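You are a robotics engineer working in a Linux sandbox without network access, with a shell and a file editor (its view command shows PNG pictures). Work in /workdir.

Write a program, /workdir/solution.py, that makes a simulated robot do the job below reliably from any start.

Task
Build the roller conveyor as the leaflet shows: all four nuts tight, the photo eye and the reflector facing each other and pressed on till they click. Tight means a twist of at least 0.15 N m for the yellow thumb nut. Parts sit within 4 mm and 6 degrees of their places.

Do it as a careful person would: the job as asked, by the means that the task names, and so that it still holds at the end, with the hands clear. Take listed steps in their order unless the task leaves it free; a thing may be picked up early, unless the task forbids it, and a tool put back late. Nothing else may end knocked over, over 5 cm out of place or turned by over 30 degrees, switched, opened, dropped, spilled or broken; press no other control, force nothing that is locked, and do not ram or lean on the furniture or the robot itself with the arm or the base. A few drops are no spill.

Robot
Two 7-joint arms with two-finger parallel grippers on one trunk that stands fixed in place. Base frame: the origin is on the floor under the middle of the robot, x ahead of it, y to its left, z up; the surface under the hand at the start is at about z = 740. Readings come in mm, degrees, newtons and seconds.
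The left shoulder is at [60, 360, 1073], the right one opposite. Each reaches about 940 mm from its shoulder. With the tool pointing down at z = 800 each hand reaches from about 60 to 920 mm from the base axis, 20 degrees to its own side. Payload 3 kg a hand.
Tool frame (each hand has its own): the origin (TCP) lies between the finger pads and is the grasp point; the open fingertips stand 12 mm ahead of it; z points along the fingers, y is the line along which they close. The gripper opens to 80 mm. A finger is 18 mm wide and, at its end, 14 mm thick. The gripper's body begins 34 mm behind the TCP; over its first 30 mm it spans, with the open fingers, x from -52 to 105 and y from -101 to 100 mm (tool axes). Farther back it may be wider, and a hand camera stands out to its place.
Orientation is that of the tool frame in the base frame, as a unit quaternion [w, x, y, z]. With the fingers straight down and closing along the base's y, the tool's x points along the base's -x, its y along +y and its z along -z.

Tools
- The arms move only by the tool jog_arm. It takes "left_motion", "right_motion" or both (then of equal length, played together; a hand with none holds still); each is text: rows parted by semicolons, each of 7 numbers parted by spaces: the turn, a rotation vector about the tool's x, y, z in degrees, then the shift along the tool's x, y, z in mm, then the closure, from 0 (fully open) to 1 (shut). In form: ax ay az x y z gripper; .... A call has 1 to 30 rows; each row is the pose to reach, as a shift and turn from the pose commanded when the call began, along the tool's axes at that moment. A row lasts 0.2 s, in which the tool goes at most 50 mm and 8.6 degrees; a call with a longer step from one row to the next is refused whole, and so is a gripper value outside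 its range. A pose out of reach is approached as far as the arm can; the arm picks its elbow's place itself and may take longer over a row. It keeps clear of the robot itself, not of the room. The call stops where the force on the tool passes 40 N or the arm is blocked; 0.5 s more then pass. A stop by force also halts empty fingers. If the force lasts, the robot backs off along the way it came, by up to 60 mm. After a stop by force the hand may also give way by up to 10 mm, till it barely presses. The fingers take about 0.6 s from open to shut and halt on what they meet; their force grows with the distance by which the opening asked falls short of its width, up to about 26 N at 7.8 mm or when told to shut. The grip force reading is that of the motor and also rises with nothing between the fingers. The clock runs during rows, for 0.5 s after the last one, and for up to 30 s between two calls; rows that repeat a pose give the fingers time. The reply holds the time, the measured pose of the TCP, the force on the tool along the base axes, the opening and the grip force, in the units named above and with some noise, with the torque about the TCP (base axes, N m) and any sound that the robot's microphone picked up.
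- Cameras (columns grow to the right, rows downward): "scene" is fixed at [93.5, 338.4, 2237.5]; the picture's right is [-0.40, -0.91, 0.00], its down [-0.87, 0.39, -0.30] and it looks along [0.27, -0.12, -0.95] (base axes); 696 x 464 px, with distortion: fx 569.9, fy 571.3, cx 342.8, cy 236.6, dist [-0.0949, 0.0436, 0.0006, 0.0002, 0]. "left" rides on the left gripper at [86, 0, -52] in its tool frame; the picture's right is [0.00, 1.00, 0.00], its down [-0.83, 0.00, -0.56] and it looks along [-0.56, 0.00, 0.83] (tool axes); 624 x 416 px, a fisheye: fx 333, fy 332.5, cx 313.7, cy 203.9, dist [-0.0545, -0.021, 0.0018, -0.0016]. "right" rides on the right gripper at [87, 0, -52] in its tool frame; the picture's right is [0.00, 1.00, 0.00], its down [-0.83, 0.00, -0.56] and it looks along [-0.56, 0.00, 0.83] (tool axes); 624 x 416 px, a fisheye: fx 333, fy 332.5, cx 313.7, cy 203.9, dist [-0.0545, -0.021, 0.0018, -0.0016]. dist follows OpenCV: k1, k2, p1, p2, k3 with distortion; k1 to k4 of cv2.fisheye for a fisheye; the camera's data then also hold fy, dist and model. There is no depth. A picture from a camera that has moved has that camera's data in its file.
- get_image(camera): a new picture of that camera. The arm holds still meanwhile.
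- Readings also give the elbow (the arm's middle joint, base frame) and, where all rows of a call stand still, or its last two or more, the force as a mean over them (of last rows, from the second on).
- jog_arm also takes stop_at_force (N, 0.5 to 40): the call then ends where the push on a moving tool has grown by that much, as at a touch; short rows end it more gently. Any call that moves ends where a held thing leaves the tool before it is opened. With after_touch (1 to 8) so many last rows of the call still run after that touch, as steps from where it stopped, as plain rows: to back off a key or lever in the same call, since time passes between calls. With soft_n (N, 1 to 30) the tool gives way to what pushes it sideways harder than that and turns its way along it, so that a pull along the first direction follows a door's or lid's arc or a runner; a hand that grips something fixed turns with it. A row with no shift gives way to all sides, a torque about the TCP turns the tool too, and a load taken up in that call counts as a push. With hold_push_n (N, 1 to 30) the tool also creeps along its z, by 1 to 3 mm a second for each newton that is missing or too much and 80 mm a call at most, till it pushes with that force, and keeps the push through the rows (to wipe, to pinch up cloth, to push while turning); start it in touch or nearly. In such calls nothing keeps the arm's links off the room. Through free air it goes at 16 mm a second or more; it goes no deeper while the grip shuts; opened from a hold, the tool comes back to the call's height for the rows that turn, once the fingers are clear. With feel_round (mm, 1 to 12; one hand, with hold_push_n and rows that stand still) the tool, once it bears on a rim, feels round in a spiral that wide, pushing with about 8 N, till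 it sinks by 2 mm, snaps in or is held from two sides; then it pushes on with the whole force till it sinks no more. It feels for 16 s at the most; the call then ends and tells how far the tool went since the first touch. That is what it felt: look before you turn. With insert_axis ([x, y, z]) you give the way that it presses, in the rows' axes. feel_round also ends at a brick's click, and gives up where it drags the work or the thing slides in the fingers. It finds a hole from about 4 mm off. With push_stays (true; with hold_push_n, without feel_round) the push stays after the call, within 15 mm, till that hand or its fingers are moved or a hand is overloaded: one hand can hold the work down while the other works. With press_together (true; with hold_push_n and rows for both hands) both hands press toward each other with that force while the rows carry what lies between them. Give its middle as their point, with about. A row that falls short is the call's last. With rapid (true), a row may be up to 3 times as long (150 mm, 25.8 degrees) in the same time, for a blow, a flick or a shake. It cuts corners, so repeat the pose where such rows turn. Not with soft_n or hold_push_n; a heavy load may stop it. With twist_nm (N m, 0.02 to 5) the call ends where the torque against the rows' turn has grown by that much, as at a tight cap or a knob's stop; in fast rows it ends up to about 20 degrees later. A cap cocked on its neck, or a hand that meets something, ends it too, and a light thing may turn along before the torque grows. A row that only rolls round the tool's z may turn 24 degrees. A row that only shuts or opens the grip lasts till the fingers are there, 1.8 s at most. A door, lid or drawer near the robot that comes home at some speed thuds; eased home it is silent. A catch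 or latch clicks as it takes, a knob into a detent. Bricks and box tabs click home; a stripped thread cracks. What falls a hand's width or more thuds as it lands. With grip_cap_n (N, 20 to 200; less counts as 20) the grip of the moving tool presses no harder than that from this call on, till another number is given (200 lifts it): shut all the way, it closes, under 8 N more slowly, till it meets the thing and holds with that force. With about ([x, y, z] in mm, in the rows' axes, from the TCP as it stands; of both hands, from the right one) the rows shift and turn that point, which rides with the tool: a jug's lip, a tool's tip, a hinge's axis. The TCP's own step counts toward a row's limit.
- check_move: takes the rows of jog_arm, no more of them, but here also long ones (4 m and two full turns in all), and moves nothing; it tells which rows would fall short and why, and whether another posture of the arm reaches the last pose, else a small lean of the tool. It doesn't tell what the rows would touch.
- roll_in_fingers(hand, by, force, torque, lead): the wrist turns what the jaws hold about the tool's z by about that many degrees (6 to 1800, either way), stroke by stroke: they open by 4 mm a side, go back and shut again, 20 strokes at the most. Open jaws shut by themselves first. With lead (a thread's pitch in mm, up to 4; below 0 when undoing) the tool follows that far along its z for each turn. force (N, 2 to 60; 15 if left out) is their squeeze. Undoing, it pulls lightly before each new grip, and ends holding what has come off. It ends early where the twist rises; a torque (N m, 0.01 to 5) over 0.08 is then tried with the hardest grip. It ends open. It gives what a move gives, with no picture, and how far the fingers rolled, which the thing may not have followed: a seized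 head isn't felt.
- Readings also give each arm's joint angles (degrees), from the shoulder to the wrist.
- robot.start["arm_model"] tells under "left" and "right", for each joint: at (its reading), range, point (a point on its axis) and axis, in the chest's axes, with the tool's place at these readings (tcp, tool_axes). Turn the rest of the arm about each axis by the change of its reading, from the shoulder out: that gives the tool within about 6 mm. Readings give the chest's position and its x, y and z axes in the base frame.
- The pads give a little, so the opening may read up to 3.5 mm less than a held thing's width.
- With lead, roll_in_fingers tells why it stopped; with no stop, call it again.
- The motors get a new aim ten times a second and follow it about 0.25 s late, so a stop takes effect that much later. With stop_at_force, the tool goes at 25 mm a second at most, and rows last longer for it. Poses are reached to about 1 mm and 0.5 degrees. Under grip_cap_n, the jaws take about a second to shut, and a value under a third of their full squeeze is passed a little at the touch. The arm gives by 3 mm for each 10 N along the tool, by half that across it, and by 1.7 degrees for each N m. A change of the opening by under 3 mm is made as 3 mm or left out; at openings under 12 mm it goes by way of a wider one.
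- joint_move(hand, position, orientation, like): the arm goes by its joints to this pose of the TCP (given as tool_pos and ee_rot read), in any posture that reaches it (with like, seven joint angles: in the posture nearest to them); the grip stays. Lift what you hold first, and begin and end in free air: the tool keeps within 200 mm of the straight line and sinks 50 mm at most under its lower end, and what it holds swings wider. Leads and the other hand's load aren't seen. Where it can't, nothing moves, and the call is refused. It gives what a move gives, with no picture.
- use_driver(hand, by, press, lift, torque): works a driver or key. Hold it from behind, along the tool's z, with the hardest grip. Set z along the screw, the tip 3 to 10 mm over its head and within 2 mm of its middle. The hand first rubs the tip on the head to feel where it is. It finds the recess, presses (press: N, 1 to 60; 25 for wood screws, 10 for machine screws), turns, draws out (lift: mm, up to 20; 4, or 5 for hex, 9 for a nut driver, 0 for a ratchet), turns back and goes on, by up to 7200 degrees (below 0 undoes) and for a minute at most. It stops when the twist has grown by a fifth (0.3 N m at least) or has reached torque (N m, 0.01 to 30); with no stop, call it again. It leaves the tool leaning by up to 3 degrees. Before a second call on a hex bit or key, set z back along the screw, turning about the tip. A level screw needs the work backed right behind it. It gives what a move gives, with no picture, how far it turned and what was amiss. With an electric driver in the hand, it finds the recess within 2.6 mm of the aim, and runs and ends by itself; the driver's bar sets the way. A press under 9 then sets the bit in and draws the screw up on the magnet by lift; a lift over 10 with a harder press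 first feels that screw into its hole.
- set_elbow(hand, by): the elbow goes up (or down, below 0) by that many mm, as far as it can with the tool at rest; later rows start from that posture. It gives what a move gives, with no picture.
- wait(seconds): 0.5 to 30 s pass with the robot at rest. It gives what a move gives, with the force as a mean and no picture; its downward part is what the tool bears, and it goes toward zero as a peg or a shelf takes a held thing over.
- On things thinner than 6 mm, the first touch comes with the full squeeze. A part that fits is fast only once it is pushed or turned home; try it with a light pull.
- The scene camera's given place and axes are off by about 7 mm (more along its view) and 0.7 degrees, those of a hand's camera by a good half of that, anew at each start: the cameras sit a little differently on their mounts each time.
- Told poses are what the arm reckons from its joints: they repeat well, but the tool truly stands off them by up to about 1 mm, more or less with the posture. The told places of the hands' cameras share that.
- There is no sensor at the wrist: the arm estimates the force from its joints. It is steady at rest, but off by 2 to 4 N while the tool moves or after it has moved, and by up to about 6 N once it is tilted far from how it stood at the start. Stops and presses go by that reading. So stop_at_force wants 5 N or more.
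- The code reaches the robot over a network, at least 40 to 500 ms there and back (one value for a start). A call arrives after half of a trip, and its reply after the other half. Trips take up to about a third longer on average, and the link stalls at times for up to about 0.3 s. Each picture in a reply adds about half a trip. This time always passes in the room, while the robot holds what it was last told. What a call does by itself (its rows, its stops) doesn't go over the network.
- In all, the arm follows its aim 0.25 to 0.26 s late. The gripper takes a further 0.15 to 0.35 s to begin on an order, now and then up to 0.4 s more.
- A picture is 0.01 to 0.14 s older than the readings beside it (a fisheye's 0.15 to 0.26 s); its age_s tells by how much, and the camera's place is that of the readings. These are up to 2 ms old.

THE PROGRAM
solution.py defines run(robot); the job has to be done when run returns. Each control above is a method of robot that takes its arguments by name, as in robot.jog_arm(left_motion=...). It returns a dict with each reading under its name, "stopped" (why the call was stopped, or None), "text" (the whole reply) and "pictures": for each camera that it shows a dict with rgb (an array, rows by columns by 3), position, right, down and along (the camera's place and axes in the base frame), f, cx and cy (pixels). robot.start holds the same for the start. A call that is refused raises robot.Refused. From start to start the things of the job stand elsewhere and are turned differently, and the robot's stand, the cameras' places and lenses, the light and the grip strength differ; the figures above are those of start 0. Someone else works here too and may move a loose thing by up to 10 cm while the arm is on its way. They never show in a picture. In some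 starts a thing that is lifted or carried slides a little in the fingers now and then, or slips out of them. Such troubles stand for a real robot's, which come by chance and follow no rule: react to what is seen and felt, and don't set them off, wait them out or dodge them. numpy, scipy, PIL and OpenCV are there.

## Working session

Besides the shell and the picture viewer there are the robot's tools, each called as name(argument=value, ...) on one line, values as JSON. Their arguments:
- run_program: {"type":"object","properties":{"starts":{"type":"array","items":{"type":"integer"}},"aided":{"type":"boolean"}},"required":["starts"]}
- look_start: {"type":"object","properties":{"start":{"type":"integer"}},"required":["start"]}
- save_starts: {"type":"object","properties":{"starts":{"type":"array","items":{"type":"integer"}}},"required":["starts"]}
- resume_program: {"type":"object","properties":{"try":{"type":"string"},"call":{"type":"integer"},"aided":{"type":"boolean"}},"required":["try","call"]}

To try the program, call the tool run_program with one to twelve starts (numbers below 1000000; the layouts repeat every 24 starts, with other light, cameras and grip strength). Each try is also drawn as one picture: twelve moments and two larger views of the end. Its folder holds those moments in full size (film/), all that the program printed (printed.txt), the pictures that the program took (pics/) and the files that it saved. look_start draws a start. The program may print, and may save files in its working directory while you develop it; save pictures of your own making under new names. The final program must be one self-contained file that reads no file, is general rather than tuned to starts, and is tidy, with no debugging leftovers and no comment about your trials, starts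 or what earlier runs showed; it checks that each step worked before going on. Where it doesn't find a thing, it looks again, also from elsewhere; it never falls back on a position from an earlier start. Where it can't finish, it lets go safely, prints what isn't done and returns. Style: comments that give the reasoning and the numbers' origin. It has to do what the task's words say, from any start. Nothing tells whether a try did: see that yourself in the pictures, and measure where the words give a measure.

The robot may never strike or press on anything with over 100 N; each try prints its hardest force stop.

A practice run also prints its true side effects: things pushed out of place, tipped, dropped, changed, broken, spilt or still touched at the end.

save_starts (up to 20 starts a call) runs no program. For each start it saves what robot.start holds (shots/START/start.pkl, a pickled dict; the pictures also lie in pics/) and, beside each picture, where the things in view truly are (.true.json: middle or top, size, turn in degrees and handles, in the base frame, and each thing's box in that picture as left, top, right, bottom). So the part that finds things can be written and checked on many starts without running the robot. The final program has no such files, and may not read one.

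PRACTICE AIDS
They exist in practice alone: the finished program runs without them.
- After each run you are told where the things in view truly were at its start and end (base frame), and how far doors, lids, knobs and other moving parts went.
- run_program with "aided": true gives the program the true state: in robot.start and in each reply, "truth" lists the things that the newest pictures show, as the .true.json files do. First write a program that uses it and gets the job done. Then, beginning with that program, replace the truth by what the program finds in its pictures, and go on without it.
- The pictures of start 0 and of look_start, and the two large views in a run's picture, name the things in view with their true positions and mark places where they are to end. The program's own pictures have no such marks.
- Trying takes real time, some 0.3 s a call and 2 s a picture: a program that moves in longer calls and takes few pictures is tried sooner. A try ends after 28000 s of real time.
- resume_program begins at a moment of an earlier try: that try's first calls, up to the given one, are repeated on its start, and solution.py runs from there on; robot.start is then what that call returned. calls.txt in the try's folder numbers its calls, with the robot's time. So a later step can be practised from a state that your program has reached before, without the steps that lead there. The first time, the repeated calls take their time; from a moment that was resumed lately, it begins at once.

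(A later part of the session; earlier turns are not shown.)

```bash
cd /workdir; cat src/65_pilot.py src/70_lookout.py
```

```text
class Pilot:
    """Takes the hands through free air. One arm works at a time while the other waits at its side."""

    def __init__(self, site, arms):
        self.site, self.arms = site, arms

    def travel(self, arm, T):
        self.park(*(other for other in self.arms if other is not arm))
        self.fly(arm, T)

    def park(self, *arms):
        for arm in sorted(arms, key=lambda arm: abs(arm.T[1, 3])):
            if apart(arm.T, PARK[arm.side])[0] > 10:
                self.fly(arm, PARK[arm.side])

    def fly(self, arm, T):
        """Straight up, across at the lowest height that is clear, and straight down to T."""
        site = self.site
        # If need be, it leaves it to the robot to keep one arm off the other.
        for around, level, inward in product((site.around(arm), site.tall + site.walls), range(860, 1141, 40), (0, 100)):
            up, over = raised(arm.aim, level), raised(T, level)
            # Beside a wall or the leaflet the hand first draws in, to have room for turning.
            start, end = (shifted(P, inward * unit(((480, 0, 0) - P[:3, 3]) * (1, 1, 0))) for P in (up, over))
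            sides = np.array([shifted(P, share * (Q - P)[:3, 3]) for P, Q in ((up, start), (over, end)) for share in (0, 0.3, 0.6, 1)])
            if not self.is_clear(arm, sides, around):
                continue
            (first,), _ = arm.kin.solve(start[None], arm.q)
            last, reached = arm.kin.solve(np.array([end, over]))
            if not (reached.all() and self.can_swing(arm, first, last[0], around)):
                continue
            self.straight(arm, up, start)
            if self.can_swing(arm, arm.q, last[0], around):
                # Hops of at most 60 degrees a joint keep the arm close to the path that was checked.
                hops = int(np.abs((last[0] - arm.q) * (1, 1, 1, 1, 1, 1, 0.5)).max() / 60) + 1
                for q in np.linspace(arm.q, last[0], hops + 1)[1:-1]:
                    arm.swing(arm.kin.poses(q[None])[0], q)
                arm.swing(end, last[0])
                return self.straight(arm, over, T)
        raise Setback(f"the {arm.side} arm has no free way")

    @staticmethod
    def straight(arm, *poses):
        for T in poses:
            if apart(arm.aim, T)[0] > 0.5:
                arm.move(T, 150)

    def is_clear(self, arm, poses, around):
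        body = arm.body()
        return (body.clearance(poses, self.site.things(arm.load), 18.0).min() > 17
                and body.clearance(poses, around + COLUMNS, 1.0).min() > 0)

    def can_swing(self, arm, first, last, around):
        path = np.linspace(first, last, int(np.abs(last - first).max() / 3) + 2)
        return arm.kin.gap(path, around).min() > -10 and self.is_clear(arm, arm.kin.poses(path), around)
class Lookout:
    """Keeps the site up to date by the hand cameras."""

    def __init__(self, site, arms, planner, pilot):
        self.site, self.arms, self.planner, self.pilot = site, arms, planner, pilot
        self.dice = np.random.default_rng(0)

    def look_from(self, arm, place, yaw, pitch):
        """A picture with the hand at this place, or as much nearer to its shoulder as its reach asks."""
        back = unit((arm.kin.shoulder - place) * (1, 1, 0))
        poses = np.array([pose(place + d * back, hand_down(yaw, pitch)) for d in range(0, 161, 20)])
        self.pilot.travel(arm, poses[np.argmax(self.planner.effort(arm, poses) < 4)])
        return arm.look()

    def look_at(self, point, earlier=(), distance=270.0, facing=Z):
        """A picture of a point from as near the direction `facing` as may be, and unlike the earlier ones."""
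        site, choices = self.site, []
        turns = np.array([pose(R=hand_down(yaw, pitch) @ rot(X, side))
                          for yaw in range(-150, 181, 30) for pitch in (-27, -14, 0, 14) for side in (-16, 0, 16)])
        sight = rot(Y, -27) @ Z             # the clear middle of the picture, between its rim and the fingers
        toward = -turns[:, :3, :3] @ sight
        cost = (np.degrees(np.arccos(np.clip(toward @ facing, -1, 1))) / 20) ** 2
        for view in earlier:
            cost += 12 * np.exp(-(norm(toward - unit(view.eye - point)) / 0.3) ** 2)
        around = point + 15 * np.array([X, -X, Y, -Y]) + 10 * Z
        screens = (site.frame + site.tall + all_boxes(site.mounted)).near(point, distance)
        cost += [10 * screens.hide(point + distance * d, around).mean() for d in toward]
        for arm in self.arms:
            poses = pose(point) @ turns @ pose(-arm.mount[:3, 3] - distance * sight)
            free = np.flatnonzero(hand_boxes(80).clearance(poses, site.obstacles(), 30.0) > 25) if not arm.load else []
            # Turning the hand and calling on the other arm take time.
            way = norm(poses[free, :3, 0] - arm.T[:3, 0]) / 3 + (apart(arm.T, PARK[arm.side])[0] < 10)
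            choices += zip(cost[free] + way + self.planner.effort(arm, poses[free]), poses[free], [arm] * len(free))
        cost, T, arm = min(choices, key=lambda choice: choice[0], default=(np.inf, None, None))
        if not np.isfinite(cost):
            return []
        self.pilot.travel(arm, T)
        if arm.width < 70:
            arm.fingers(80)
        return [arm.look()]

    def take_bearings(self):
        """Finds the frame, the bench and the leaflet, sets the cameras right, and reads the leaflet."""
        site, views = self.site, []
        self.pilot.park(*self.arms)
        site.plate = self.find_frame()
        site.tall = Boxes([box((160, 500), (-500, 500), (-PLATE_LEVEL, 255))]).moved(site.plate)
        x, y, _ = site.plate[:3, 3]
        for arm, side in zip(self.arms, (1, -1)):
            self.calibrate(arm, side)
            views += [self.look_from(arm, *spot) for spot in (((x - 70, y, 970), 0, -3), ((x + 70, y + 300 * side, 1090), 0, -8),
                                                             ((390, y + 300 * side, 1080), 0, -25))]
        site.frame = frame_boxes().moved(site.plate)
        self.measure_bench(views)
        for place in ((0, 0), (-60, 150), (-60, -150)):
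            leaflet = find_leaflet(Chart(views, site.plate, BENCH, (60, 340), (-420, 420), site.frame), views, site.frame)
            if leaflet is not None:
                break
            views.append(self.look_from(self.arms[int(place[1] < 0)], (x + place[0], y + place[1], 1050), 0, 0))
        else:
            raise Setback("the leaflet was not found")
        site.tall = leaflet_boxes(leaflet)
        panel, tries = apply(leaflet, (-20, -135, 47)), []
        for _ in range(4):
            tries += self.look_at(panel, tries, 260, unit(Z - 0.7 * leaflet[:3, 0]))
            reading = tries and read_leaflet(tries[-1], leaflet)
            if reading:
                return leaflet_steps(*reading)
        raise Setback("the leaflet could not be read")

    def find_frame(self):
        for place in ((620, 0), (480, 0), (560, 250), (560, -250)):
            plate, score = find_plate(self.look_from(self.arms[int(place[1] < 0)], (*place, 1080), 0, -18))
            if score > 0.3:
                return pose(plate[:3, 3], rot(Z, heading(plate[:3, 0])))
        raise Setback("the frame was not found")

    def calibrate(self, arm, side):
        """Sights the plate from five turns of the hand: it seems to wander by the camera's error on its mount."""
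        site, views, seen = self.site, [], []
        for ahead, yaw, pitch in ((20, 0, -22), (-40, -70, 0), (-40, 0, 0), (-40, 70, 0), (-112, 0, 18),
                                  (-20, -35, -12), (-20, 35, -12), (-70, 0, 8)):
            view = self.look_from(arm, (site.plate[0, 3] + ahead, site.plate[1, 3] + 20 * side, 945), yaw, pitch)
            plate, score = find_plate(view)
            views.append(view)
            if score > 0.3 and apart(plate, site.plate)[0] < 25:
                seen.append((view.T, plate))
            if len(seen) >= 4 and len(views) >= 5:
                break
        else:
            raise Setback(f"the {arm.side} camera does not show the plate")
        for _ in range(2):
            plate, error = fit_mount(seen)
            arm.mount = arm.mount @ error
            for view in views:
                view.T = view.T @ error
            seen = [(view.T, T) for view in views for T in [register(view, plate)[0]] if T is not None] or seen
        arm.neutral = camera_shade(views, plate)
        if arm is self.arms[0]:
            site.plate = pose((*plate[:2, 3], BENCH + PLATE_LEVEL), plate[:3, :3])
        arm.bias = site.plate[:3, 3] - plate[:3, 3]
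        arm.T, arm.aim = shifted(arm.T, arm.bias), shifted(arm.aim, arm.bias)

    def measure_bench(self, views):
        """The blue top's outline. Walls rise behind it and on its right; on its left stands another bench."""
        site = self.site
        chart = Chart(views, site.plate, BENCH, (-450, 560), (-760, 760), site.frame)
        blue = ndimage.binary_opening(chart.shows(BENCH_BLUE) > 0.2, iterations=3)
        (near, far), (right, left) = (axis[blue.sum(k) > 40][[0, -1]] for axis, k in ((chart.xs, 1), (chart.ys, 0)))
        site.bench = chart.frame @ pose(((near + far) / 2, (right + left) / 2, 0)), np.array([far - near, left - right, 0]) / 2
        site.walls = Boxes([box((far - 12, far + 200), (right, left), (0, 1200)),
                            box((near - 600, far), (right - 200, right + 12), (0, 1200)),
                            box((near, far), (left + 70, left + 200), (0, 250))]).moved(chart.frame)

    def take_stock(self, shift=(0, 0)):
        """Goes over the whole bench in strips, and adds the things that are not yet known."""
        site, views = self.site, []
        T, half = site.bench
        for strip, y in enumerate(np.linspace(half[1] - 125, 125 - half[1], 5)):
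            for x in np.arange(110 - half[0], half[0] - 100, 215)[::(-1) ** strip]:
                point = apply(T, (x + shift[0], y + shift[1], 10))
                while site.tall.gap(point) < 25:            # draw back into the lane before the leaflet
                    point = point - 15 * T[:3, 0]
                views += self.look_at(point)
        self.add_things(views, T[:3, 3], half)

    def add_things(self, views, middle, half):
        """Searches the pictures for the missing things, on a part of the bench with this middle and these half sizes."""
        site = self.site
        x, y, _ = apply(inv(site.plate), middle)
        screens = site.frame + site.tall + all_boxes(site.mounted)
        chart = Chart(views, site.plate, BENCH + 13, (x - half[0], x + half[0]), (y - half[1], y + half[1]), screens)
        for kind in [kind for kind, count in site.missing().items() if count]:
            parts = all_boxes(t for t in site.loose if t.kind is not TRAY)
            hidden_by = screens + parts if kind is TRAY else screens
            for spot in likely_spots(chart, kind, parts, 2 * site.missing()[kind] + 4):
                if site.missing()[kind] and site.has_room(kind, shifted(spot, -5 * Z)):
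                    self.admit(kind, *recognise(kind, spot, views, hidden_by), views, hidden_by)

    def admit(self, kind, T, score, views, screens):
        """Notes a find if it can lie there. A faint one has to show well in two more pictures."""
        site = self.site
        if score < 0.55 or not site.has_room(kind, T) or kind.shape.boxes.clearance(T[None], site.frame)[0] < -6:
            return
        if score < 0.72:
            spot, closer = T[:3, 3], []
            for _ in range(2):
                closer += self.look_at(spot, best_views(views, spot, screens, 1) + closer, 230)
            T, score = settle_on(kind, T, closer, screens)
        if score > 0.7:
            site.note(Thing(kind, T))

    def search(self):
        """Looks for the things that have gone: from above their last places, then from round about."""
        site = self.site
        for thing in [thing for thing in site.lost if not thing.sought]:
            thing.sought, views = True, []
            for reach, angle in ((0, 0), (0, 0), (130, 0), (130, 90), (130, 180), (130, 270)):
                point = np.r_[thing.T[:2, 3], BENCH + 10] + rot(Z, angle) @ X * reach
                if thing in site.lost and site.on_bench(point, -40):
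                    views += self.look_at(point, views if not reach else ())
                    if len(views) > 1:
                        self.add_things(views, thing.T[:3, 3], (300, 300))

    def refresh(self, views, spot, reach):
        """Fits anew the loose things round a spot, and strikes off those that are gone or have plainly moved."""
        site = self.site
        for thing in [t for t in site.loose if t.boxes().gap(spot) < reach and not any(t is arm.load for arm in self.arms)]:
            kind, screens = thing.kind, site.things(thing, *(t for t in site.loose if t.kind is TRAY))
            if kind.shape.exposure(views[-1], thing.T, screens) < 0.35:
                continue
            shows = kind.shape.likeness(views[-1:], thing.T, screens) > 0.5
            T, score = settle_on(kind, thing.T, views, screens, 2.0, 0.4)
            if score < 0.72 or len(views) > 1 and not shows:
                T, score = settle_on(kind, thing.T, views[-1:], screens, 6.0, 0.4)
            if score > 0.62 and apart(T, thing.T)[0] < 8:
                thing.T = T
            elif kind is not TRAY and (score > 0.62 or not shows):
                site.strike_off(thing)

    def review(self, spot):
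        """Checks the things round a spot where something unforeseen has happened."""
        views = self.look_at(np.r_[spot[:2], BENCH + 10])
        if views:
            self.refresh(views, spot, 170)

    def sight_load(self, arm, view):
        """Fits the held thing, if it shows. The pads centre and square it, but between them it may slide or turn."""
        near, far = (fit(arm.load.kind.shape, view.tool @ arm.grip, [view], [slide, 0.4, slide, 0.2, turn, 0.3],
                         view.tool[:3, :3], trust=0.6) for slide, turn in ((0.8, 0.7), (4, 6)))
        T, score = far if far[1] > near[1] + 0.05 else near
        if score > 0.55:
            arm.grip = inv(view.tool) @ T
        return score > 0.55

    def sight_frame(self, view, otherwise):
        """The frame as it stands to the hand in this posture, with the arm's own error in it."""
        plate, _ = register(view, self.site.plate)
        return plate if plate is not None and apart(plate, self.site.plate)[0] < 5 else otherwise

    def sight_seat(self, thing, views):
        """Where a part that should be in its seat truly lies, and how well it shows there."""
        kind, screens = thing.kind, self.site.things(thing)
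        doubt = [2, 2, 2, 0 if kind in ROLLERS else 2, 3, 0 if kind is NUT else 3]
        return fit(kind.shape, thing.T, views, doubt, thing.T[:3, :3], screens, 0.3)

    def check_seat(self, thing, views):
        """Whether a mounted part sits within the task's 4 mm and 6 degrees, less the doubt of a picture.

        If it doesn't seem so even from two more sides, it counts as loose again."""
        site, spot = self.site, thing.T[:3, 3]
        for _ in range(3):
            T, score = self.sight_seat(thing, views)
            shift, turn = apart(T, thing.T)
            if score > 0.6 and shift < 3 and turn < 4:
                return True
            if len(views) < 3:
                views = views + self.look_at(spot, views, 220)
        site.mounted.remove(thing)
        site.loose.append(thing)
        thing.T = T
        if score < 0.6:
            site.strike_off(thing)
        return False
```

```bash
cd /workdir; cat src/80_builder.py; cat dev/trace.py dev/p1.py dev/lib.py dev/lg.py dev/mkw.py dev/build.py
```

```text
class Builder:
    """Takes the parts to their seats in the leaflet's order, and checks each before the next."""

    def __init__(self, robot):
        self.site = Site()
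        self.arms = [Arm(robot, side) for side in ("left", "right")]
        self.planner = Planner(self.site, self.arms)
        self.pilot = Pilot(self.site, self.arms)
        self.lookout = Lookout(self.site, self.arms, self.planner, self.pilot)

    def close_in(self, move, hand, opening):
        """Brings the hand over its pose at a thing, with two looks on the way. Returns that pose, corrected."""
        arm, thing, planned, views = move.arm, move.thing, move.thing.T, []
        self.pilot.travel(arm, shifted(hand, 110 * Z))
        arm.fingers(opening)
        for height, reach in ((110, 130), (40, 45)):
            if views:
                arm.move(shifted(thing.T @ inv(planned) @ hand, height * Z))
            views.append(arm.look())
            self.lookout.refresh(views, hand[:3, 3], reach + thing.boxes().gap(hand[:3, 3]))
            shift, turn = apart(thing.T @ inv(planned) @ hand, hand)
            if thing not in self.site.loose or shift > 10 or turn > 10:
                raise Setback(f"the {thing.kind.name} does not lie as it did")
        return thing.T @ inv(planned) @ hand

    @staticmethod
    def descend(arm, hand, room):
        """The last stretch down beside a thing: as exact as the room asks, and ended by a light touch."""
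        arm.settle(shifted(hand, 25 * Z), np.clip(room / 3, 0.4, 1.0))
        if arm.lower(hand[2, 3], 8, 20) and arm.T[2, 3] > hand[2, 3] + 1.5:
            arm.move(shifted(arm.aim, 30 * Z))
            raise Setback(f"the {arm.side} fingers met something on their way down")

    def widest(self, thing, hand, width, least, most):
        """The opening that leaves the fingers as much room to the part as to its neighbours, and that room."""
        obstacles, openings = self.site.obstacles(thing), np.arange(width + least, min(width + most, 80) + 1, 1.0)
        rooms = [min(hand_boxes(o).clearance(hand[None], obstacles, 12.0)[0], (o - width) / 2) for o in openings]
        return openings[np.argmax(rooms)], max(rooms)

    def pick(self, move):
        arm, thing = move.arm, move.thing
        grip = inv(move.take) @ thing.T
        opening, _ = self.widest(thing, move.take, move.width, 4, 22)
        hand = self.close_in(move, move.take, opening)
        better, room = self.widest(thing, hand, move.width, 4, 22)
        if room < 0.7:
            raise Setback(f"there is no room for the fingers at the {thing.kind.name}")
        if abs(better - opening) >= 3:          # the gripper makes no smaller steps
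            arm.fingers(better)
        self.descend(arm, hand, room)
        arm.fingers(0)
        if not -3 < arm.width - move.width < 2:
            width = arm.width
            arm.fingers(max(better, width + 4))
            raise Setback(f"the fingers closed to {width} mm and not on the {thing.kind.name}")
        arm.load, arm.grip = thing, shifted(grip, (inv(arm.T) @ thing.T - grip)[:3, 3] * (1, 0, 1))

    def carry(self, arm, hand):
        arm.move(shifted(arm.aim, 20 * Z), 50)      # slowly while it is among its neighbours
        self.pilot.travel(arm, hand)

    def release(self, arm):
        """Opens the fingers as far as there is room, and draws them off along their pads."""
        opening, _ = self.widest(arm.load, arm.T, arm.width + 1, 2.5, 12)
        arm.load = None
        arm.fingers(opening)
        across = arm.aim[:3, 1]
        arm.move(shifted(arm.aim, 15 * unit(Z - across[2] * across)), 40)
        arm.move(shifted(arm.aim, 45 * Z))

    def put_down(self, arm, target):
        """Sets the load on the bench by touch, and looks how it has come to lie."""
        thing = arm.load
        self.carry(arm, shifted(target @ inv(arm.grip), 45 * Z))
        seen = self.lookout.sight_load(arm, arm.look())
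        hand = target @ inv(arm.grip)
        arm.move(shifted(hand, 40 * Z), 50)
        arm.lower(hand[2, 3] - 2, 6)
        if seen and arm.T[2, 3] > hand[2, 3] + 5 and thing.misses < 6:
            arm.move(shifted(arm.aim, 30 * Z))
            raise Setback(f"something lies where the {thing.kind.name} was to go")
        thing.T = target
        self.release(arm)
        self.lookout.refresh([arm.look()], target[:3, 3], 10)

    def push(self, move):
        """Slides a thing along the bench with the shut fingers."""
        arm, thing = move.arm, move.thing
        start = self.close_in(move, move.start, 0)
        stroke = start[:3, :3] @ move.start[:3, :3].T @ move.stroke
        path = np.array([shifted(start, share * stroke) for share in np.linspace(0, 1, 9)])
        room = hand_boxes(0).clearance(path, self.site.obstacles(thing), 3.0).min()
        if room < 0.3:
            raise Setback(f"there is no room to push the {thing.kind.name}")
        self.descend(arm, start, room)
        stopped = arm.glide(shifted(arm.aim, stroke), 20, stop_at_force=10)
        way = unit(stroke)
        thing.T = shifted(thing.T, max((arm.T - start)[:3, 3] @ way - 3, 0) * way)
        arm.move(shifted(arm.aim, -2 * way + 2 * Z), 20)
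        arm.move(shifted(arm.aim, 90 * Z))
        self.lookout.refresh([arm.look()], thing.T[:3, 3], 90)
        if stopped:
            raise Setback(f"the {thing.kind.name} does not slide freely")

    def mount(self, arm, target, seat):
        """Gets the held part into its seat and checks it there."""
        site, thing = self.site, arm.load
        hand = target @ inv(arm.grip)
        # A part that was left in or on its seat needs only to be pressed or screwed home.
        if apart(arm.T, shifted(hand, 3 * Z))[0] > 7 or not self.engage(arm, hand):
            self.offer(arm, target)
        tight = thing.kind is not NUT or self.tighten(arm)
        thing.T = site.plate @ seat
        site.loose.remove(thing)
        site.mounted.append(thing)
        self.release(arm)
        if not self.lookout.check_seat(thing, [arm.look()]):
            raise Setback(f"the {thing.kind.name} does not sit in its place")
        if not tight:
            raise GivenUp("a nut does not get tight")

    def offer(self, arm, target):
        """Carries the held part over its seat and lowers it in, with frame and part sighted in one picture."""
        kind, plate = arm.load.kind, self.site.plate
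        place = inv(plate) @ target
        self.carry(arm, shifted(target @ inv(arm.grip), (kind.rise + 45) * Z))
        # The picture leaves most doubt along the hand's x, which is near its line of sight.
        for aside in ((0, 0), (0, 0), (1, 0), (-1, 0), (0, 0.8), (0, -0.8), (2, 0), (-2, 0)):
            view = arm.look()
            plate = self.lookout.sight_frame(view, plate)
            if not self.lookout.sight_load(arm, view):
                raise Setback(f"the {kind.name} is not in the fingers as it should be")
            hand = plate @ place @ inv(arm.grip)
            hand = shifted(hand, level_frame(hand)[:3, :2] @ aside)
            arm.settle(shifted(hand, kind.rise * Z), 0.35)
            if self.engage(arm, hand):
                return
            arm.move(shifted(arm.aim, kind.rise * Z), 30)
            arm.move(shifted(hand, (kind.rise + 45) * Z))
        raise Setback(f"the {kind.name} does not go into its seat")

    @staticmethod
    def engage(arm, hand):
        """Goes down till the part bears. Tells whether it is deep enough, has clicked or has caught its thread."""
        kind = arm.load.kind
        arm.lower(hand[2, 3] - kind.push / 3, kind.push, 10)        # the arm gives 3 mm for 10 N
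        if kind is NUT and arm.T[2, 3] < hand[2, 3] + 12:           # a nut meets its stud 6.5 mm over the rail
            arm.glide(arm.turned(90), 200, hold_push_n=4)
            arm.resync()
            return arm.is_held_fast()
        if kind not in SENSORS:
            return arm.T[2, 3] < hand[2, 3] + 2.5
        for force in (20, 26):
            if "snap" not in arm.heard and arm.T[2, 3] < hand[2, 3] + 5:
                arm.lower(arm.aim[2, 3] - force / 3, force, 8)
        return "snap" in arm.heard

    @staticmethod
    def tighten(arm):
        """Runs the nut down its six turns, 900 degrees to a call, and wrings it till it takes more than the task asks."""
        for call in range(8):
            stopped = arm.roll(1800 if call < 2 else 400)
            if arm.width < 5:
                return False
            # The roll's own stop goes by a noisy reading and may leave less than the 0.15 N m.
            if (stopped or call >= 2) and arm.wring() > 0.18:
                return True
        return False

    def recover(self):
        """After a setback: puts down what a hand still holds, and finds anew the things that were concerned."""
        site = self.site
        for arm in self.arms:
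            if arm.load and arm.width < 5:
                arm.load.T, arm.load = arm.T, None
            if arm.load:
                with self.attempt(arm.load):
                    self.put_down(arm, self.planner.resting_place(arm))
        while site.doubts:
            thing, spot = site.doubts.pop()
            if thing in site.loose:
                site.strike_off(thing)
            self.lookout.review(spot)
        self.lookout.search()

    @contextmanager
    def attempt(self, thing):
        """Notes a setback against the thing and the place where it was."""
        spot = thing.T[:3, 3]
        try:
            yield
        except Setback:
            thing.misses += 1
            self.site.doubts = [(thing, spot)]
            raise

    def perform(self, move, seat=None):
        with self.attempt(move.thing):
            if isinstance(move, Push):
                return self.push(move)
            self.pick(move)
            if seat is None:
                self.put_down(move.arm, move.target)
            else:
                self.mount(move.arm, move.target, seat)

    def fill(self, kind, seat, seats):
        """Gets a part of this kind into the seat, one of the seats of a step, whatever has to be moved first."""
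        site, planner, precautions = self.site, self.planner, 4 * (seat is seats[0])
        for _ in range(24):
            try:
                self.recover()
                things = [thing for thing in site.loose if thing.kind is kind]
                if not things:
                    self.lookout.take_stock(planner.dice.uniform(-60, 60, 2))
                    continue
                move, mounts = precautions and planner.precaution(kind, seats), False
                precautions = precautions - 1 if move else 0
                if not move:
                    move, mounts = planner.next_move(things, seat)
                move = move or planner.make_room(things)
                if not move:
                    raise GivenUp(f"no {kind.name} can be reached")
                self.perform(move, seat if mounts else None)
                if mounts:
                    return
            except Setback as setback:
                print("Trying again:", setback)
        raise GivenUp(f"the {kind.name} could not be mounted")

    def build(self):
        steps = self.lookout.take_bearings()
        self.lookout.take_stock()
        for kind, seats in steps:
            for seat in seats:
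                self.fill(kind, seat, seats)
        self.pilot.park(*self.arms)


def run(robot):
    Builder(robot).build()


# ---- development tracing ----
import pickle, time, os, sys, traceback, io
np.set_printoptions(suppress=True, precision=1, linewidth=200)
cv2.setNumThreads(1)
KINDS = {k.name: k for k in PARTS + (TRAY,)}
class Tap:
    def __init__(s, robot):
        s.r, s.start, s.Refused, s.n, s.truth, s.t = robot, robot.start, robot.Refused, 0, {}, 0
        s.f = open('replies.pkl', 'wb'); s.keep('start', {}, robot.start)
    def keep(s, name, args, o):
        if isinstance(o, dict):
            s.t = o.get('t', s.t)
            o = dict(o, pictures={k: {a: b for a, b in v.items() if a != 'rgb'} for k, v in o['pictures'].items()})
        pickle.dump((name, args, o), s.f); s.f.flush()
    def __getattr__(s, name):
        def call(**a):
            s.n += 1
            if s.n > BUDGET: raise RuntimeError('call budget spent')
            try: o = getattr(s.r, name)(**a)
            except s.Refused as e:
                log('REFUSED', name, e); s.keep(name, a, str(e)); raise
            s.keep(name, a, o)
            heard = [l for l in o['text'].split('\n') if l.startswith('heard')]
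            if heard or (o['stopped'] and 'as much as was asked' not in o['stopped']): log('  !', name, (o['stopped'] or '')[:150], *heard)
            return o
        return call
TAP = None; B = None; LOG = None; BUDGET = 1450
def log(*a): print(f'[{TAP.n if TAP else 0} {TAP.t if TAP else 0:.0f}s]', *a, flush=True, file=LOG)
def six(T): return np.r_[T[:3, 3], turn_vector(T[:3, :3])]
def at(T): return '(%.0f,%.0f,%.0f)' % tuple(T[:3, 3])
def wrap_method(cls, name, before=None, after=None):
    f = getattr(cls, name)
    def g(*a, **k):
        c = before(*a, **k) if before else None
        r = f(*a, **k)
        if after: after(r, c, *a, **k)
        return r
    setattr(cls, name, g)
class Pick(pickle.Pickler):
    def persistent_id(s, o):
        return ('kind', o.name) if isinstance(o, Kind) else ('robot',) if isinstance(o, Tap) else None
class Unpick(pickle.Unpickler):
    def persistent_load(s, i): return KINDS[i[1]] if i[0] == 'kind' else TAP
    def find_class(s, m, n): return globals()[n] if m in ('<run_path>', '__main__', 'builtins') and n in globals() else super().find_class(m, n)
def snapshot():
    site = B.site
    d = {k: (v.items if isinstance(v, Boxes) else v) for k, v in vars(site).items() if k not in ('loose', 'mounted', 'lost', 'doubts')}
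    things = lambda ts: [dict(vars(t), kind=t.kind.name) for t in ts]
    arms = [{k: v for k, v in vars(a).items() if k not in ('robot', 'kin', 'reply', 'load')} | {'load': site.loose.index(a.load) if a.load in site.loose else None} for a in B.arms]
    with open('snaps.pkl', 'ab') as f:
        pickle.dump(dict(n=TAP.n, site=d, loose=things(site.loose), mounted=things(site.mounted), lost=things(site.lost), arms=arms), f)
def keep_view(r, c, arm):
    r.n = TAP.n; r.side = arm.side
    with open('views.pkl', 'ab') as f: pickle.dump(dict(n=TAP.n, side=arm.side, T=r.T, tool=r.tool, opening=r.opening, neutral=r.neutral, grip=arm.grip if arm.load else None, load=arm.load and arm.load.kind.name), f)
wrap_method(Arm, 'look', after=keep_view)
def stock(r, c, self, *a): log('  missing', {k.name: n for k, n in self.site.missing().items() if n}, 'cpu %.0f' % time.process_time())
wrap_method(Lookout, 'add_things', lambda self, *a, **k: snapshot(), lambda r, c, self, *a, **k: stock(r, c, self))
def admitted(r, c, self, kind, T, score, *a):
    new = len(self.site.loose) > c[0]
    if new: t = self.site.loose[-1]; t.score = score; log('  found', kind.name, at(t.T), '%.0f' % heading(level_frame(t.T)[:3, 0]), 'up', t.T[2, :3], '%.2f' % score, 'checked' * (TAP.n > c[1]))
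    elif TAP.n > c[1]: log('  rejected', kind.name, at(T), '%.2f' % score)
wrap_method(Lookout, 'admit', lambda self, *a: (len(self.site.loose), TAP.n), admitted)
wrap_method(Lookout, 'calibrate', after=lambda r, c, self, arm, side: log('calib', arm.side, six(inv(arm.told_mount) @ arm.mount), arm.bias, self.site.plate[:3, 3]))
wrap_method(Lookout, 'measure_bench', after=lambda r, c, self, v: log('bench', apply(inv(self.site.plate), self.site.bench[0][:3, 3]), self.site.bench[1]))
def refreshed(r, c, self, views, *a):
    for t, T in c:
        if t not in self.site.loose: log('  gone', t.kind.name, at(T))
        elif apart(t.T, T)[0] > 1.5 or apart(t.T, T)[1] > 2: log('  refit', t.kind.name, at(T), (t.T - T)[:3, 3], '%.1f' % apart(t.T, T)[1])
wrap_method(Lookout, 'refresh', lambda self, *a: [(t, t.T) for t in self.site.loose], refreshed)
wrap_method(Lookout, 'sight_load', lambda self, arm, v: arm.grip, lambda r, c, self, arm, v: log('  load' if r else '  LOAD UNSEEN', (arm.grip - c)[:3, 3], turn_vector(arm.grip[:3, :3] @ c[:3, :3].T)))
wrap_method(Lookout, 'sight_frame', after=lambda r, c, self, v, o: r is o and log('  frame not registered'))
wrap_method(Lookout, 'sight_seat', after=lambda r, c, self, t, *a: log('  seat', t.kind.name, (r[0] - t.T)[:3, 3], turn_vector(r[0][:3, :3] @ t.T[:3, :3].T), '%.2f' % r[1]))
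wrap_method(Builder, 'pick', lambda self, m: log('PICK', m.arm.side, m.thing.kind.name, at(m.thing.T), '->', at(m.target), 'lean %.0f cost %.1f cpu %.0f' % (lean(m.take), m.cost, time.process_time())))
wrap_method(Builder, 'push', lambda self, m: log('PUSH', m.arm.side, m.thing.kind.name, at(m.thing.T), m.stroke, 'lean %.0f cost %.1f cpu %.0f' % (lean(m.start), m.cost, time.process_time())))
def wrap_static(cls, name, after):
    f = getattr(cls, name)
    def g(*a, **k):
        r = f(*a, **k); after(r, *a, **k); return r
    setattr(cls, name, staticmethod(g))
wrap_static(Builder, 'engage', lambda r, arm, hand: log('  insert', r, (arm.T - hand)[:3, 3], 'F', arm.force, 'stop' if arm.reply['stopped'] else ''))
wrap_static(Builder, 'tighten', lambda r, arm: log('  tight', r, at(arm.T)))
wrap_method(Arm, 'wring', after=lambda r, c, self: log('  twist %.2f' % r))
wrap_method(Builder, 'put_down', lambda self, arm, T: log('  put down at', at(T)))
_fill = Builder.fill
def fill(self, *a):
    try: _fill(self, *a)
    except GivenUp as e:
        log('GIVEN UP', e); FAILS.append(str(e))
        if len(FAILS) > 1: raise
FAILS = []; Builder.fill = fill
wrap_method(Builder, 'recover', lambda self: snapshot())
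def run(robot):
    global TAP, B, LOG
    LOG = open('log.txt', 'w'); out, sys.stdout = sys.stdout, LOG
    TAP = Tap(robot); B = Builder(TAP)
    try:
        if MODE == 'survey':
            steps = B.lookout.take_bearings(); B.lookout.take_stock(); snapshot()
        elif MODE == 'full': B.build()
        else: experiment(B)
    except Exception: traceback.print_exc(file=sys.stdout)
    log('end cpu %.0f' % time.process_time())
    sys.stdout = out; L = open('log.txt').read().split('\n')
    print('mounted', len(B.site.mounted), 'setbacks', sum(l.startswith('Trying') for l in L), FAILS, '|', ' | '.join(l[:100] for l in L[-4:-1] if not l.startswith('[') or 'end cpu' in l))
exec(open('/workdir/dev/lib.py').read())
W=pickle.load(open('/workdir/dev/w2.pkl','rb'))
COL={'blue roller':(40,80,255),'grey roller':(150,150,150),'guide rail':(255,255,255),'thumb nut':(255,220,0),'end stop':(255,0,0),'photo eye':(0,0,0),'reflector':(255,130,0),'tray':(190,140,80)}
def topview(site,k=0.5):
    im=np.full((int(720*k),int(1220*k),3),(70,110,140),np.uint8); P=site.plate
    def put(bx,c):
        for B,h in bx.items:
            p=apply(inv(P),apply(B,h*CORNERS)); uv=np.c_[610-p[:,1],430-p[:,0]]*k
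            cv2.fillConvexPoly(im,cv2.convexHull((uv*8).astype(np.int32)),c,cv2.LINE_AA,3)
    f=site.frame; put(Boxes(f.items[:1]),(110,120,110)); put(Boxes(f.items[1:]),(200,200,200)); put(site.tall,(220,215,200))
    for t in sorted(site.loose+site.mounted,key=lambda t:t.kind is not TRAY): put(t.kind.shape.boxes.moved(t.T),COL[t.kind.name])
    return im
def make(s):
    r,th=W[s]; R=Run(r); B=R.builder(R.snaps[0]['n']); B.site.loose=[Thing(KINDS[n],T) for n,T in th]; return B
def simulate(s,stop=None):
    B=make(s); site=B.site; out=[]; t0=time.time(); extra=[0]
    at=lambda T: '(%.0f,%.0f)'%tuple(apply(inv(site.plate),T[:3,3])[:2])
    def perform(m,seat=None):
        tag=m.thing.kind.name.replace(' roller','').split()[-1]
        if seat is not None:
            if m.cost>5: out.append(f'{tag}:{m.arm.side[0]}{m.cost:.0f}')
            site.loose.remove(m.thing); site.mounted.append(Thing(m.thing.kind,site.plate@seat)); return
        extra[0]+=1
        if isinstance(m,Push):
            out.append(f'[push {tag}{at(m.thing.T)} {norm(m.stroke):.0f}@{heading(m.stroke):.0f} c{m.cost:.0f}]'); m.thing.T=shifted(m.thing.T,m.stroke-3*unit(m.stroke))
        else:
            out.append(f'[{tag}{at(m.thing.T)}>{at(m.target)} c{m.cost:.0f}]'); m.thing.T=m.target
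    B.perform=perform; fails=[]
    for kind,seats in leaflet_steps([5,7],1):
        for seat in seats:
            try: B.fill(kind,seat,seats)
            except GivenUp as e:
                t=[t for t in site.loose if t.kind is kind]; out.append('FAIL '+kind.name+''.join(at(x.T) for x in t)); fails.append(kind.name)
                if stop: return B,seat
                site.loose.remove(t[0])
    print(s,'%.0fs'%(time.time()-t0),extra[0],fails,' '.join(out) if fails or VERBOSE else '',flush=True)
    return B,None
VERBOSE=False
#MAIN
if 1:
    args=sys.argv[1:]; VERBOSE='v' in args; args=[a for a in args if a!='v']; L=sorted(W)
    for s in (L[0::2] if args==['a'] else L[1::2] if args==['b'] else map(int,args)): simulate(s)
import glob,json,pickle,time,sys,re
for f in sorted(glob.glob('/workdir/src/[0-9]*.py')): exec(compile(open(f).read(),f,'exec'))
np.set_printoptions(suppress=True,precision=2,linewidth=170)
def picture(path):
    path=path[:-4] if path.endswith('.png') else path
    d=json.load(open(path+'.json')); d['rgb']=cv2.imread(path+'.png')[...,::-1].copy(); return d
def save(name,rgb,k=1):
    if rgb.dtype!=np.uint8: rgb=np.clip(rgb,0,255).astype(np.uint8)
    if k!=1: rgb=cv2.resize(rgb,None,fx=k,fy=k,interpolation=cv2.INTER_CUBIC)
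    cv2.imwrite('/workdir/view/'+name,rgb[...,::-1] if rgb.ndim==3 else rgb)
def tiles(ims,cols):
    ims=list(ims); h=max(i.shape[0] for i in ims); w=max(i.shape[1] for i in ims)
    ims=[np.pad(i,((0,h-i.shape[0]),(0,w-i.shape[1]))+((0,0),)*(i.ndim-2)) for i in ims]
    while len(ims)%cols: ims.append(np.zeros_like(ims[0]))
    return np.vstack([np.hstack(ims[i:i+cols]) for i in range(0,len(ims),cols)])
def label(im,s):
    im=np.ascontiguousarray(im); cv2.putText(im,str(s),(4,16),0,0.55,(255,255,0),2); return im
def six(T): return np.r_[T[:3,3],turn_vector(T[:3,:3])]
def start_truth(s):
    out=[]
    for c in ('scene','left','right'):
        for t in json.load(open(f'/workdir/shots/{s}/pics/000_{c}.true.json'))['things']:
            if not any(o['name']==t['name'] and o['centre']==t['centre'] for o in out): out.append(t)
    return out
def start(s): return pickle.load(open(f'/workdir/shots/{s}/start.pkl','rb'))
def tool_of(o,side):
    w,x,y,z=o[side+'_ee_rot']; return pose(o[side+'_tool_pos'],Rotation.from_quat([x,y,z,w]).as_matrix())
def survey(s):
    f=glob.glob(f'/workdir/runs/00[89]_start{s}/survey.pkl')
    if not f: return None
    out=[]; st=start(s)
    for side,o in pickle.load(open(f[0],'rb')):
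        v=View(o['pictures'][side]); v.side=side
        v.mount=inv(tool_of(st,side))@View(st['pictures'][side]).told
        v.tool=v.told@inv(v.mount)
        out.append(v)
    return out
def world(s):
    C=pickle.load(open('/workdir/dev/calib.pkl','rb')).get(s)
    if C is None: return None,None
    V=survey(s)
    for v in V:
        E,b=C[v.side]; v.T=shifted(v.told@E,b); v.tool=shifted(v.tool,b)
    for side,ks in (('left',(0,1)),('right',(8,9))):
        b=bench_shade([V[k] for k in ks],C['plate'])
        for v in V:
            if v.side==side: v.bench=b
    return V,C['plate']
DEBUG=False
def draw(v,shape,T,r=40,screens=None,size=300,gamma=.7):
    uv=v.project(T[:3,3]); d=norm(v.eye-T[:3,3]); k=size/2/(333*r/d)
    M=np.array([[-k,0,size/2+k*uv[0]],[0,-k,size/2+k*uv[1]]])
    im=cv2.warpAffine(v.rgb,M,(size,size),flags=cv2.INTER_CUBIC); im=(255*(im/255)**gamma).astype(np.uint8)
    if shape is None: return im
    p,n,c=shape.outline(v,T,screens)
    for q,cc in zip(v.project(apply(T,p))@M[:,:2].T+M[:,2],c): cv2.circle(im,(int(q[0]*4),int(q[1]*4)),4,(0,255,0) if cc else (255,0,255),-1,shift=2)
    return im
KINDS={k.name:k for k in PARTS+(TRAY,)}; KINDS.update(rail=RAIL,nut=NUT)
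def shot(path,s=0,state=None):
    side='left' if 'left' in path.split('/')[-1] else 'right'
    st=start(s); v=View(picture(path)); m=inv(tool_of(st,side))@View(st['pictures'][side]).told
    C=pickle.load(open(state or '/workdir/dev/state0.pkl','rb')); mount,b=C[side]
    v.tool=shifted(v.told@inv(m),b); v.T=v.tool@mount; v.bench=shot.bench[side]; return v
def records(path):
    out=[]
    with open(path,'rb') as f:
        while True:
            try: out.append(pickle.load(f))
            except EOFError: return out
def rundir(r): return glob.glob(f'/workdir/runs/{r}' if '_' in str(r) else f'/workdir/runs/*_start{r}')[-1] if '_' in str(r) else sorted(glob.glob(f'/workdir/runs/*_start{r}'))[-1]
class Run:
    def __init__(s,r):
        s.d=rundir(r); s.replies=records(s.d+'/replies.pkl'); s.meta={m['n']:m for m in records(s.d+'/views.pkl')}; s.snaps=records(s.d+'/snaps.pkl')
        s.start=s.replies[0][2]; s.Refused=KeyError
        for c in s.start['pictures']: s.start['pictures'][c]=picture(f'{s.d}/pics/000_{c}')
        s.files=sorted(glob.glob(s.d+'/pics/*.png'),key=lambda f:int(f.split('/')[-1].split('_')[0]))
        s.neutral={}
        if any('bench' in m for m in s.meta.values()):
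            f=s.d+'/neutral.pkl'
            if not glob.glob(f): pickle.dump({side:camera_shade([s.view(n) for n,m in s.meta.items() if m['side']==side and m['bench'] is None][-5:],s.snaps[0]['site']['plate']) for side in ('left','right')},open(f,'wb'))
            s.neutral=pickle.load(open(f,'rb'))
            for m in s.meta.values(): m['neutral']=None if m['bench'] is None else s.neutral[m['side']]
    def view(s,n):
        m=s.meta[n]; v=View(picture(s.files[3+list(s.meta).index(n)])); vars(v).update(m); return v
    def builder(s,n):
        S=[x for x in s.snaps if x['n']<=n][-1]; B=Builder(s); site=B.site
        for k,v in S['site'].items(): setattr(site,k,Boxes(v) if k in ('frame','tall','walls') else v)
        def th(d): t=Thing(KINDS[d['kind']],d['T']); vars(t).update({k:v for k,v in d.items() if k!='kind'}); return t
        site.loose=[th(d) for d in S['loose']]; site.mounted=[th(d) for d in S['mounted']]; site.lost=[th(d) for d in S['lost'] if isinstance(d,dict)]; site.doubts=[]
        for a,d in zip(B.arms,S['arms']): vars(a).update(d); a.neutral=s.neutral.get(a.side,a.neutral); a.load=None if d['load'] is None else site.loose[d['load']]
        B.n=S['n']; return B
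    def truth(s,n): return s.replies[n][2].get('truth')
import sys,re,glob
# lg.py RUN FROM TO : compact log
d=sorted(glob.glob(f'/workdir/runs/*start{sys.argv[1]}'))[-1] if '_' not in sys.argv[1] else '/workdir/runs/'+sys.argv[1]
a,b=(int(x) for x in (sys.argv[2:4] or (0,99999))); n=0
for l in open(d+'/log.txt'):
    m=re.match(r'\[(\d+) \d+s\]',l)
    if m: n=int(m[1]); l=f'{n}'+l[m.end():]
    if not a<=n<=b or '  found' in l and n<140 or 'refit tray' in l or '! j' in l and 'heard' not in l: continue
    l=re.sub(r'stopped in row \d+ \(\w+ hand\): |; the commanded.*?(?=heard|$)|\(the readings.*|the \w+ arm was stopped: | cpu \d+','',l.rstrip())
    print(re.sub(r' +',' ',l).replace('[ ','[').replace('Trying again','RETRY')[:140])
exec(open('/workdir/dev/lib.py').read())
# saves the world after the first stock-taking of each run, by layout
import os
W=pickle.load(open('/workdir/dev/w2.pkl','rb')) if os.path.exists('/workdir/dev/w2.pkl') else {}
ALL=['019_start0']+[f'020_start{s}' for s in range(25,37) if s not in (34,35)]+[f'025_start{s}' for s in range(37,48)]
for r in sys.argv[1:] or ALL:
    R=Run(r); S=R.snaps[0]; B=R.builder(S['n'])
    V=[R.view(n) for n in [n for n in R.meta if n<=S['n'] and R.meta[n]['neutral'] is not None][-15:]]
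    B.lookout.look_at=lambda *a,**k:[]
    def admit(kind,T,score,views,screens,site=B.site):
        if score>0.6 and site.has_room(kind,T): site.note(Thing(kind,T))
    B.lookout.admit=admit
    B.site.loose=[]; T,half=B.site.bench; B.lookout.add_things(V,T[:3,3],half)
    W[int(r.split('start')[1])%24]=(r,[(t.kind.name,t.T) for t in B.site.loose]); print(r,{k.name:n for k,n in B.site.missing().items() if n},flush=True)
pickle.dump(W,open('/workdir/dev/w2.pkl','wb'))
import glob,sys
mode=sys.argv[1] if len(sys.argv)>1 else 'final'
s='\n\n'.join(open(f).read().strip('\n')+'\n' for f in sorted(glob.glob('/workdir/src/[0-9]*.py')))
if mode!='final':
    s="import os\nos.environ['OMP_NUM_THREADS']=os.environ['OPENBLAS_NUM_THREADS']='1'\n"+s+f"\nMODE={mode!r}\n"+open('/workdir/dev/trace.py').read()
if mode.endswith('.py'): s+='\n'+open(mode).read()
compile(s,'solution.py','exec')
open('/workdir/solution.py','w').write(s); print(len(s.split('\n')),'lines')
```

```bash
cd /workdir; python dev/build.py full
```

```text
2061 lines
```

run_program(starts=[49,58,59,52])

```text
start 49: the program ran to its end; ended at 1854 s after 823 calls; force stops 0; side effects: none; picture: runs/026_start49/film.png
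truly, at the start (base frame, mm): grey roller middle [806.0, 358.0, 751.0], turned 135.0 degrees; grey roller middle [473.0, -405.0, 751.0], turned 69.0 degrees; grey roller middle [488.0, 472.0, 751.0], turned -53.0 degrees; grey roller middle [727.0, 109.0, 751.0], turned 177.0 degrees; grey roller middle [398.0, -279.0, 751.0], turned 28.0 degrees; blue roller middle [405.0, 262.0, 751.0], turned -95.0 degrees; grey roller middle [712.0, -461.0, 751.0], turned 121.0 degrees; blue roller middle [607.0, -187.0, 751.0], turned -88.0 degrees; white guide rail middle [417.0, -19.0, 748.0], turned -100.0 degrees; white guide rail middle [489.0, 11.0, 748.0], turned -94.0 degrees; red end stop middle [735.0, -97.0, 764.0], turned -5.0 degrees; yellow thumb nut middle [515.0, 210.0, 748.0], turned -13.0 degrees; yellow thumb nut middle [381.0, 188.0, 748.0], turned -90.0 degrees; yellow thumb nut middle [459.0, 196.0, 748.0], turned 176.0 degrees; yellow thumb nut middle [557.0, 378.0, 748.0], turned 50.0 degrees; black photo eye middle [497.0, -228.0, 752.0], turned -117.0 degrees
truly, at the end (base frame, mm): grey roller middle [615.0, 78.0, 802.0], turned 90.0 degrees; grey roller middle [616.0, 40.0, 802.0], turned 90.0 degrees; grey roller middle [616.0, -74.0, 802.0], turned -90.0 degrees; grey roller middle [616.0, 155.0, 802.0], turned -90.0 degrees; grey roller middle [616.0, 116.0, 802.0], turned -90.0 degrees; blue roller middle [616.0, -34.0, 802.0], turned -90.0 degrees; grey roller middle [615.0, 2.0, 802.0], turned 90.0 degrees; blue roller middle [616.0, -112.0, 802.0], turned -90.0 degrees; white guide rail middle [668.0, 21.0, 818.0], turned -90.0 degrees; white guide rail middle [563.0, 21.0, 818.0], turned -90.0 degrees; red end stop middle [616.0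, -146.0, 811.0], turned 90.0 degrees; yellow thumb nut middle [667.0, 136.0, 834.0], turned -50.0 degrees; yellow thumb nut middle [563.0, 136.0, 834.0], turned -138.0 degrees; yellow thumb nut middle [667.0, -92.0, 834.0], turned 124.0 degrees; yellow thumb nut middle [563.0, -92.0, 834.0], turned -53.0 degrees; black photo eye middle [532.0, -35.0, 837.0], turned -89.0 degrees
mounted 17 setbacks 2 [] | [823 1854s] end cpu 94

start 58: the program ran to its end; ended at 2181 s after 1036 calls; force stops 0; side effects: none; picture: runs/026_start58/film.png
truly, at the start (base frame, mm): grey roller middle [542.0, 377.0, 751.0], turned 154.0 degrees; grey roller middle [693.0, -300.0, 759.0], turned -102.0 degrees; grey roller middle [675.0, 262.0, 759.0], turned -92.0 degrees; grey roller middle [669.0, 177.0, 751.0], turned -83.0 degrees; grey roller middle [702.0, -258.0, 759.0], turned -102.0 degrees; blue roller middle [676.0, 306.0, 759.0], turned -92.0 degrees; grey roller middle [643.0, -475.0, 751.0], turned 16.0 degrees; blue roller middle [852.0, -402.0, 751.0], turned 77.0 degrees; white guide rail middle [497.0, -83.0, 748.0], turned -99.0 degrees; white guide rail middle [561.0, -97.0, 748.0], turned 90.0 degrees; red end stop middle [535.0, -460.0, 764.0], turned -60.0 degrees; yellow thumb nut middle [516.0, 151.0, 748.0], turned 78.0 degrees; yellow thumb nut middle [434.0, 135.0, 748.0], turned 45.0 degrees; yellow thumb nut middle [444.0, 274.0, 748.0], turned 80.0 degrees; yellow thumb nut middle [774.0, 205.0, 748.0], turned -128.0 degrees; black photo eye middle [571.0, -287.0, 752.0], turned 178.0 degrees
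truly, at the end (base frame, mm): grey roller middle [666.0, -124.0, 802.0], turned -90.0 degrees; grey roller middle [665.0, 28.0, 802.0], turned -90.0 degrees; grey roller middle [665.0, -10.0, 802.0], turned -90.0 degrees; grey roller middle [665.0, 105.0, 802.0], turned -90.0 degrees; grey roller middle [666.0, 67.0, 802.0], turned -90.0 degrees; blue roller middle [666.0, -86.0, 802.0], turned -90.0 degrees; grey roller middle [666.0, -48.0, 802.0], turned -90.0 degrees; blue roller middle [666.0, -161.0, 802.0], turned 90.0 degrees; white guide rail middle [717.0, -27.0, 818.0], turned -90.0 degrees; white guide rail middle [613.0, -27.0, 818.0], turned 90.0 degrees; red end stop middle [665.0, -196.0, 811.0], turned -90.0 degrees; yellow thumb nut middle [717.0, 86.0, 834.0], turned 29.0 degrees; yellow thumb nut middle [717.0, -142.0, 834.0], turned -9.0 degrees; yellow thumb nut middle [613.0, -142.0, 834.0], turned 32.0 degrees; yellow thumb nut middle [613.0, 86.0, 834.0], turned -169.0 degrees; black photo eye middle [582.0, -85.0, 837.0], turned -89.0 degrees
mounted 17 setbacks 4 [] | [1036 2181s] end cpu 141

start 59: the program ran to its end; ended at 1913 s after 711 calls; force stops 0; side effects: none; picture: runs/026_start59/film.png
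truly, at the start (base frame, mm): grey roller middle [712.0, 518.0, 751.0], turned 93.0 degrees; grey roller middle [777.0, -441.0, 751.0], turned -23.0 degrees; grey roller middle [702.0, 358.0, 759.0], turned -94.0 degrees; grey roller middle [518.0, 429.0, 751.0], turned -89.0 degrees; grey roller middle [555.0, -20.0, 751.0], turned 1.0 degrees; blue roller middle [705.0, 402.0, 759.0], turned -94.0 degrees; grey roller middle [695.0, -325.0, 759.0], turned -90.0 degrees; blue roller middle [497.0, -204.0, 751.0], turned -9.0 degrees; white guide rail middle [494.0, 46.0, 748.0], turned -93.0 degrees; white guide rail middle [592.0, 249.0, 748.0], turned -178.0 degrees; red end stop middle [428.0, -75.0, 764.0], turned 173.0 degrees; yellow thumb nut middle [436.0, 68.0, 748.0], turned 146.0 degrees; yellow thumb nut middle [434.0, 121.0, 748.0], turned 103.0 degrees; yellow thumb nut middle [412.0, 230.0, 748.0], turned 30.0 degrees; yellow thumb nut middle [530.0, 317.0, 748.0], turned 0.0 degrees; black photo eye middle [633.0, -419.0, 752.0], turned 125.0 degrees
truly, at the end (base frame, mm): grey roller middle [666.0, 52.0, 802.0], turned 90.0 degrees; grey roller middle [665.0, 166.0, 802.0], turned 90.0 degrees; grey roller middle [666.0, 91.0, 802.0], turned -90.0 degrees; grey roller middle [665.0, -24.0, 802.0], turned -90.0 degrees; grey roller middle [666.0, 205.0, 802.0], turned 90.0 degrees; blue roller middle [666.0, -62.0, 802.0], turned -90.0 degrees; grey roller middle [666.0, 128.0, 802.0], turned -90.0 degrees; blue roller middle [666.0, 15.0, 802.0], turned -90.0 degrees; white guide rail middle [717.0, 72.0, 818.0], turned -90.0 degrees; white guide rail middle [614.0, 71.0, 818.0], turned 90.0 degrees; red end stop middle [666.0, -96.0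, 811.0], turned 90.0 degrees; yellow thumb nut middle [717.0, 186.0, 834.0], turned 81.0 degrees; yellow thumb nut middle [717.0, -42.0, 834.0], turned 36.0 degrees; yellow thumb nut middle [613.0, 186.0, 834.0], turned -18.0 degrees; yellow thumb nut middle [613.0, -42.0, 834.0], turned -65.0 degrees; black photo eye middle [582.0, 15.0, 837.0], turned -89.0 degrees
mounted 17 setbacks 0 [] | [711 1913s] end cpu 60

start 52: the program ran to its end; ended at 1676 s after 791 calls; force stops 0; side effects: none; picture: runs/026_start52/film.png
truly, at the start (base frame, mm): grey roller middle [647.0, 460.0, 751.0], turned -72.0 degrees; grey roller middle [423.0, -354.0, 751.0], turned 54.0 degrees; grey roller middle [570.0, 295.0, 759.0], turned -89.0 degrees; grey roller middle [570.0, 251.0, 759.0], turned -89.0 degrees; grey roller middle [407.0, -222.0, 751.0], turned 66.0 degrees; blue roller middle [269.0, 244.0, 751.0], turned 178.0 degrees; grey roller middle [756.0, -287.0, 751.0], turned -2.0 degrees; blue roller middle [650.0, -425.0, 751.0], turned 27.0 degrees; white guide rail middle [335.0, 58.0, 748.0], turned -90.0 degrees; white guide rail middle [375.0, 6.0, 748.0], turned -92.0 degrees; red end stop middle [298.0, -333.0, 764.0], turned -19.0 degrees; yellow thumb nut middle [419.0, 444.0, 748.0], turned -86.0 degrees; yellow thumb nut middle [292.0, 113.0, 748.0], turned -35.0 degrees; yellow thumb nut middle [385.0, 238.0, 748.0], turned -62.0 degrees; yellow thumb nut middle [470.0, 203.0, 748.0], turned 13.0 degrees; black photo eye middle [358.0, -471.0, 752.0], turned 23.0 degrees
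truly, at the end (base frame, mm): grey roller middle [515.0, -72.0, 802.0], turned -90.0 degrees; grey roller middle [516.0, 40.0, 802.0], turned 90.0 degrees; grey roller middle [515.0, 78.0, 802.0], turned -90.0 degrees; grey roller middle [515.0, 155.0, 802.0], turned 90.0 degrees; grey roller middle [515.0, 118.0, 802.0], turned 90.0 degrees; blue roller middle [515.0, -35.0, 802.0], turned 90.0 degrees; grey roller middle [516.0, 3.0, 802.0], turned -90.0 degrees; blue roller middle [516.0, -112.0, 802.0], turned -90.0 degrees; white guide rail middle [567.0, 22.0, 818.0], turned -90.0 degrees; white guide rail middle [463.0, 21.0, 818.0], turned -90.0 degrees; red end stop middle [515.0, -146.0, 811.0], turned -90.0 degrees; yellow thumb nut middle [567.0, -92.0, 834.0], turned 155.0 degrees; yellow thumb nut middle [567.0, 136.0, 834.0], turned -89.0 degrees; yellow thumb nut middle [463.0, 136.0, 834.0], turned -124.0 degrees; yellow thumb nut middle [463.0, -92.0, 834.0], turned 148.0 degrees; black photo eye middle [432.0, -35.0, 837.0], turned -90.0 degrees
mounted 17 setbacks 2 [] | [791 1676s] end cpu 69
```

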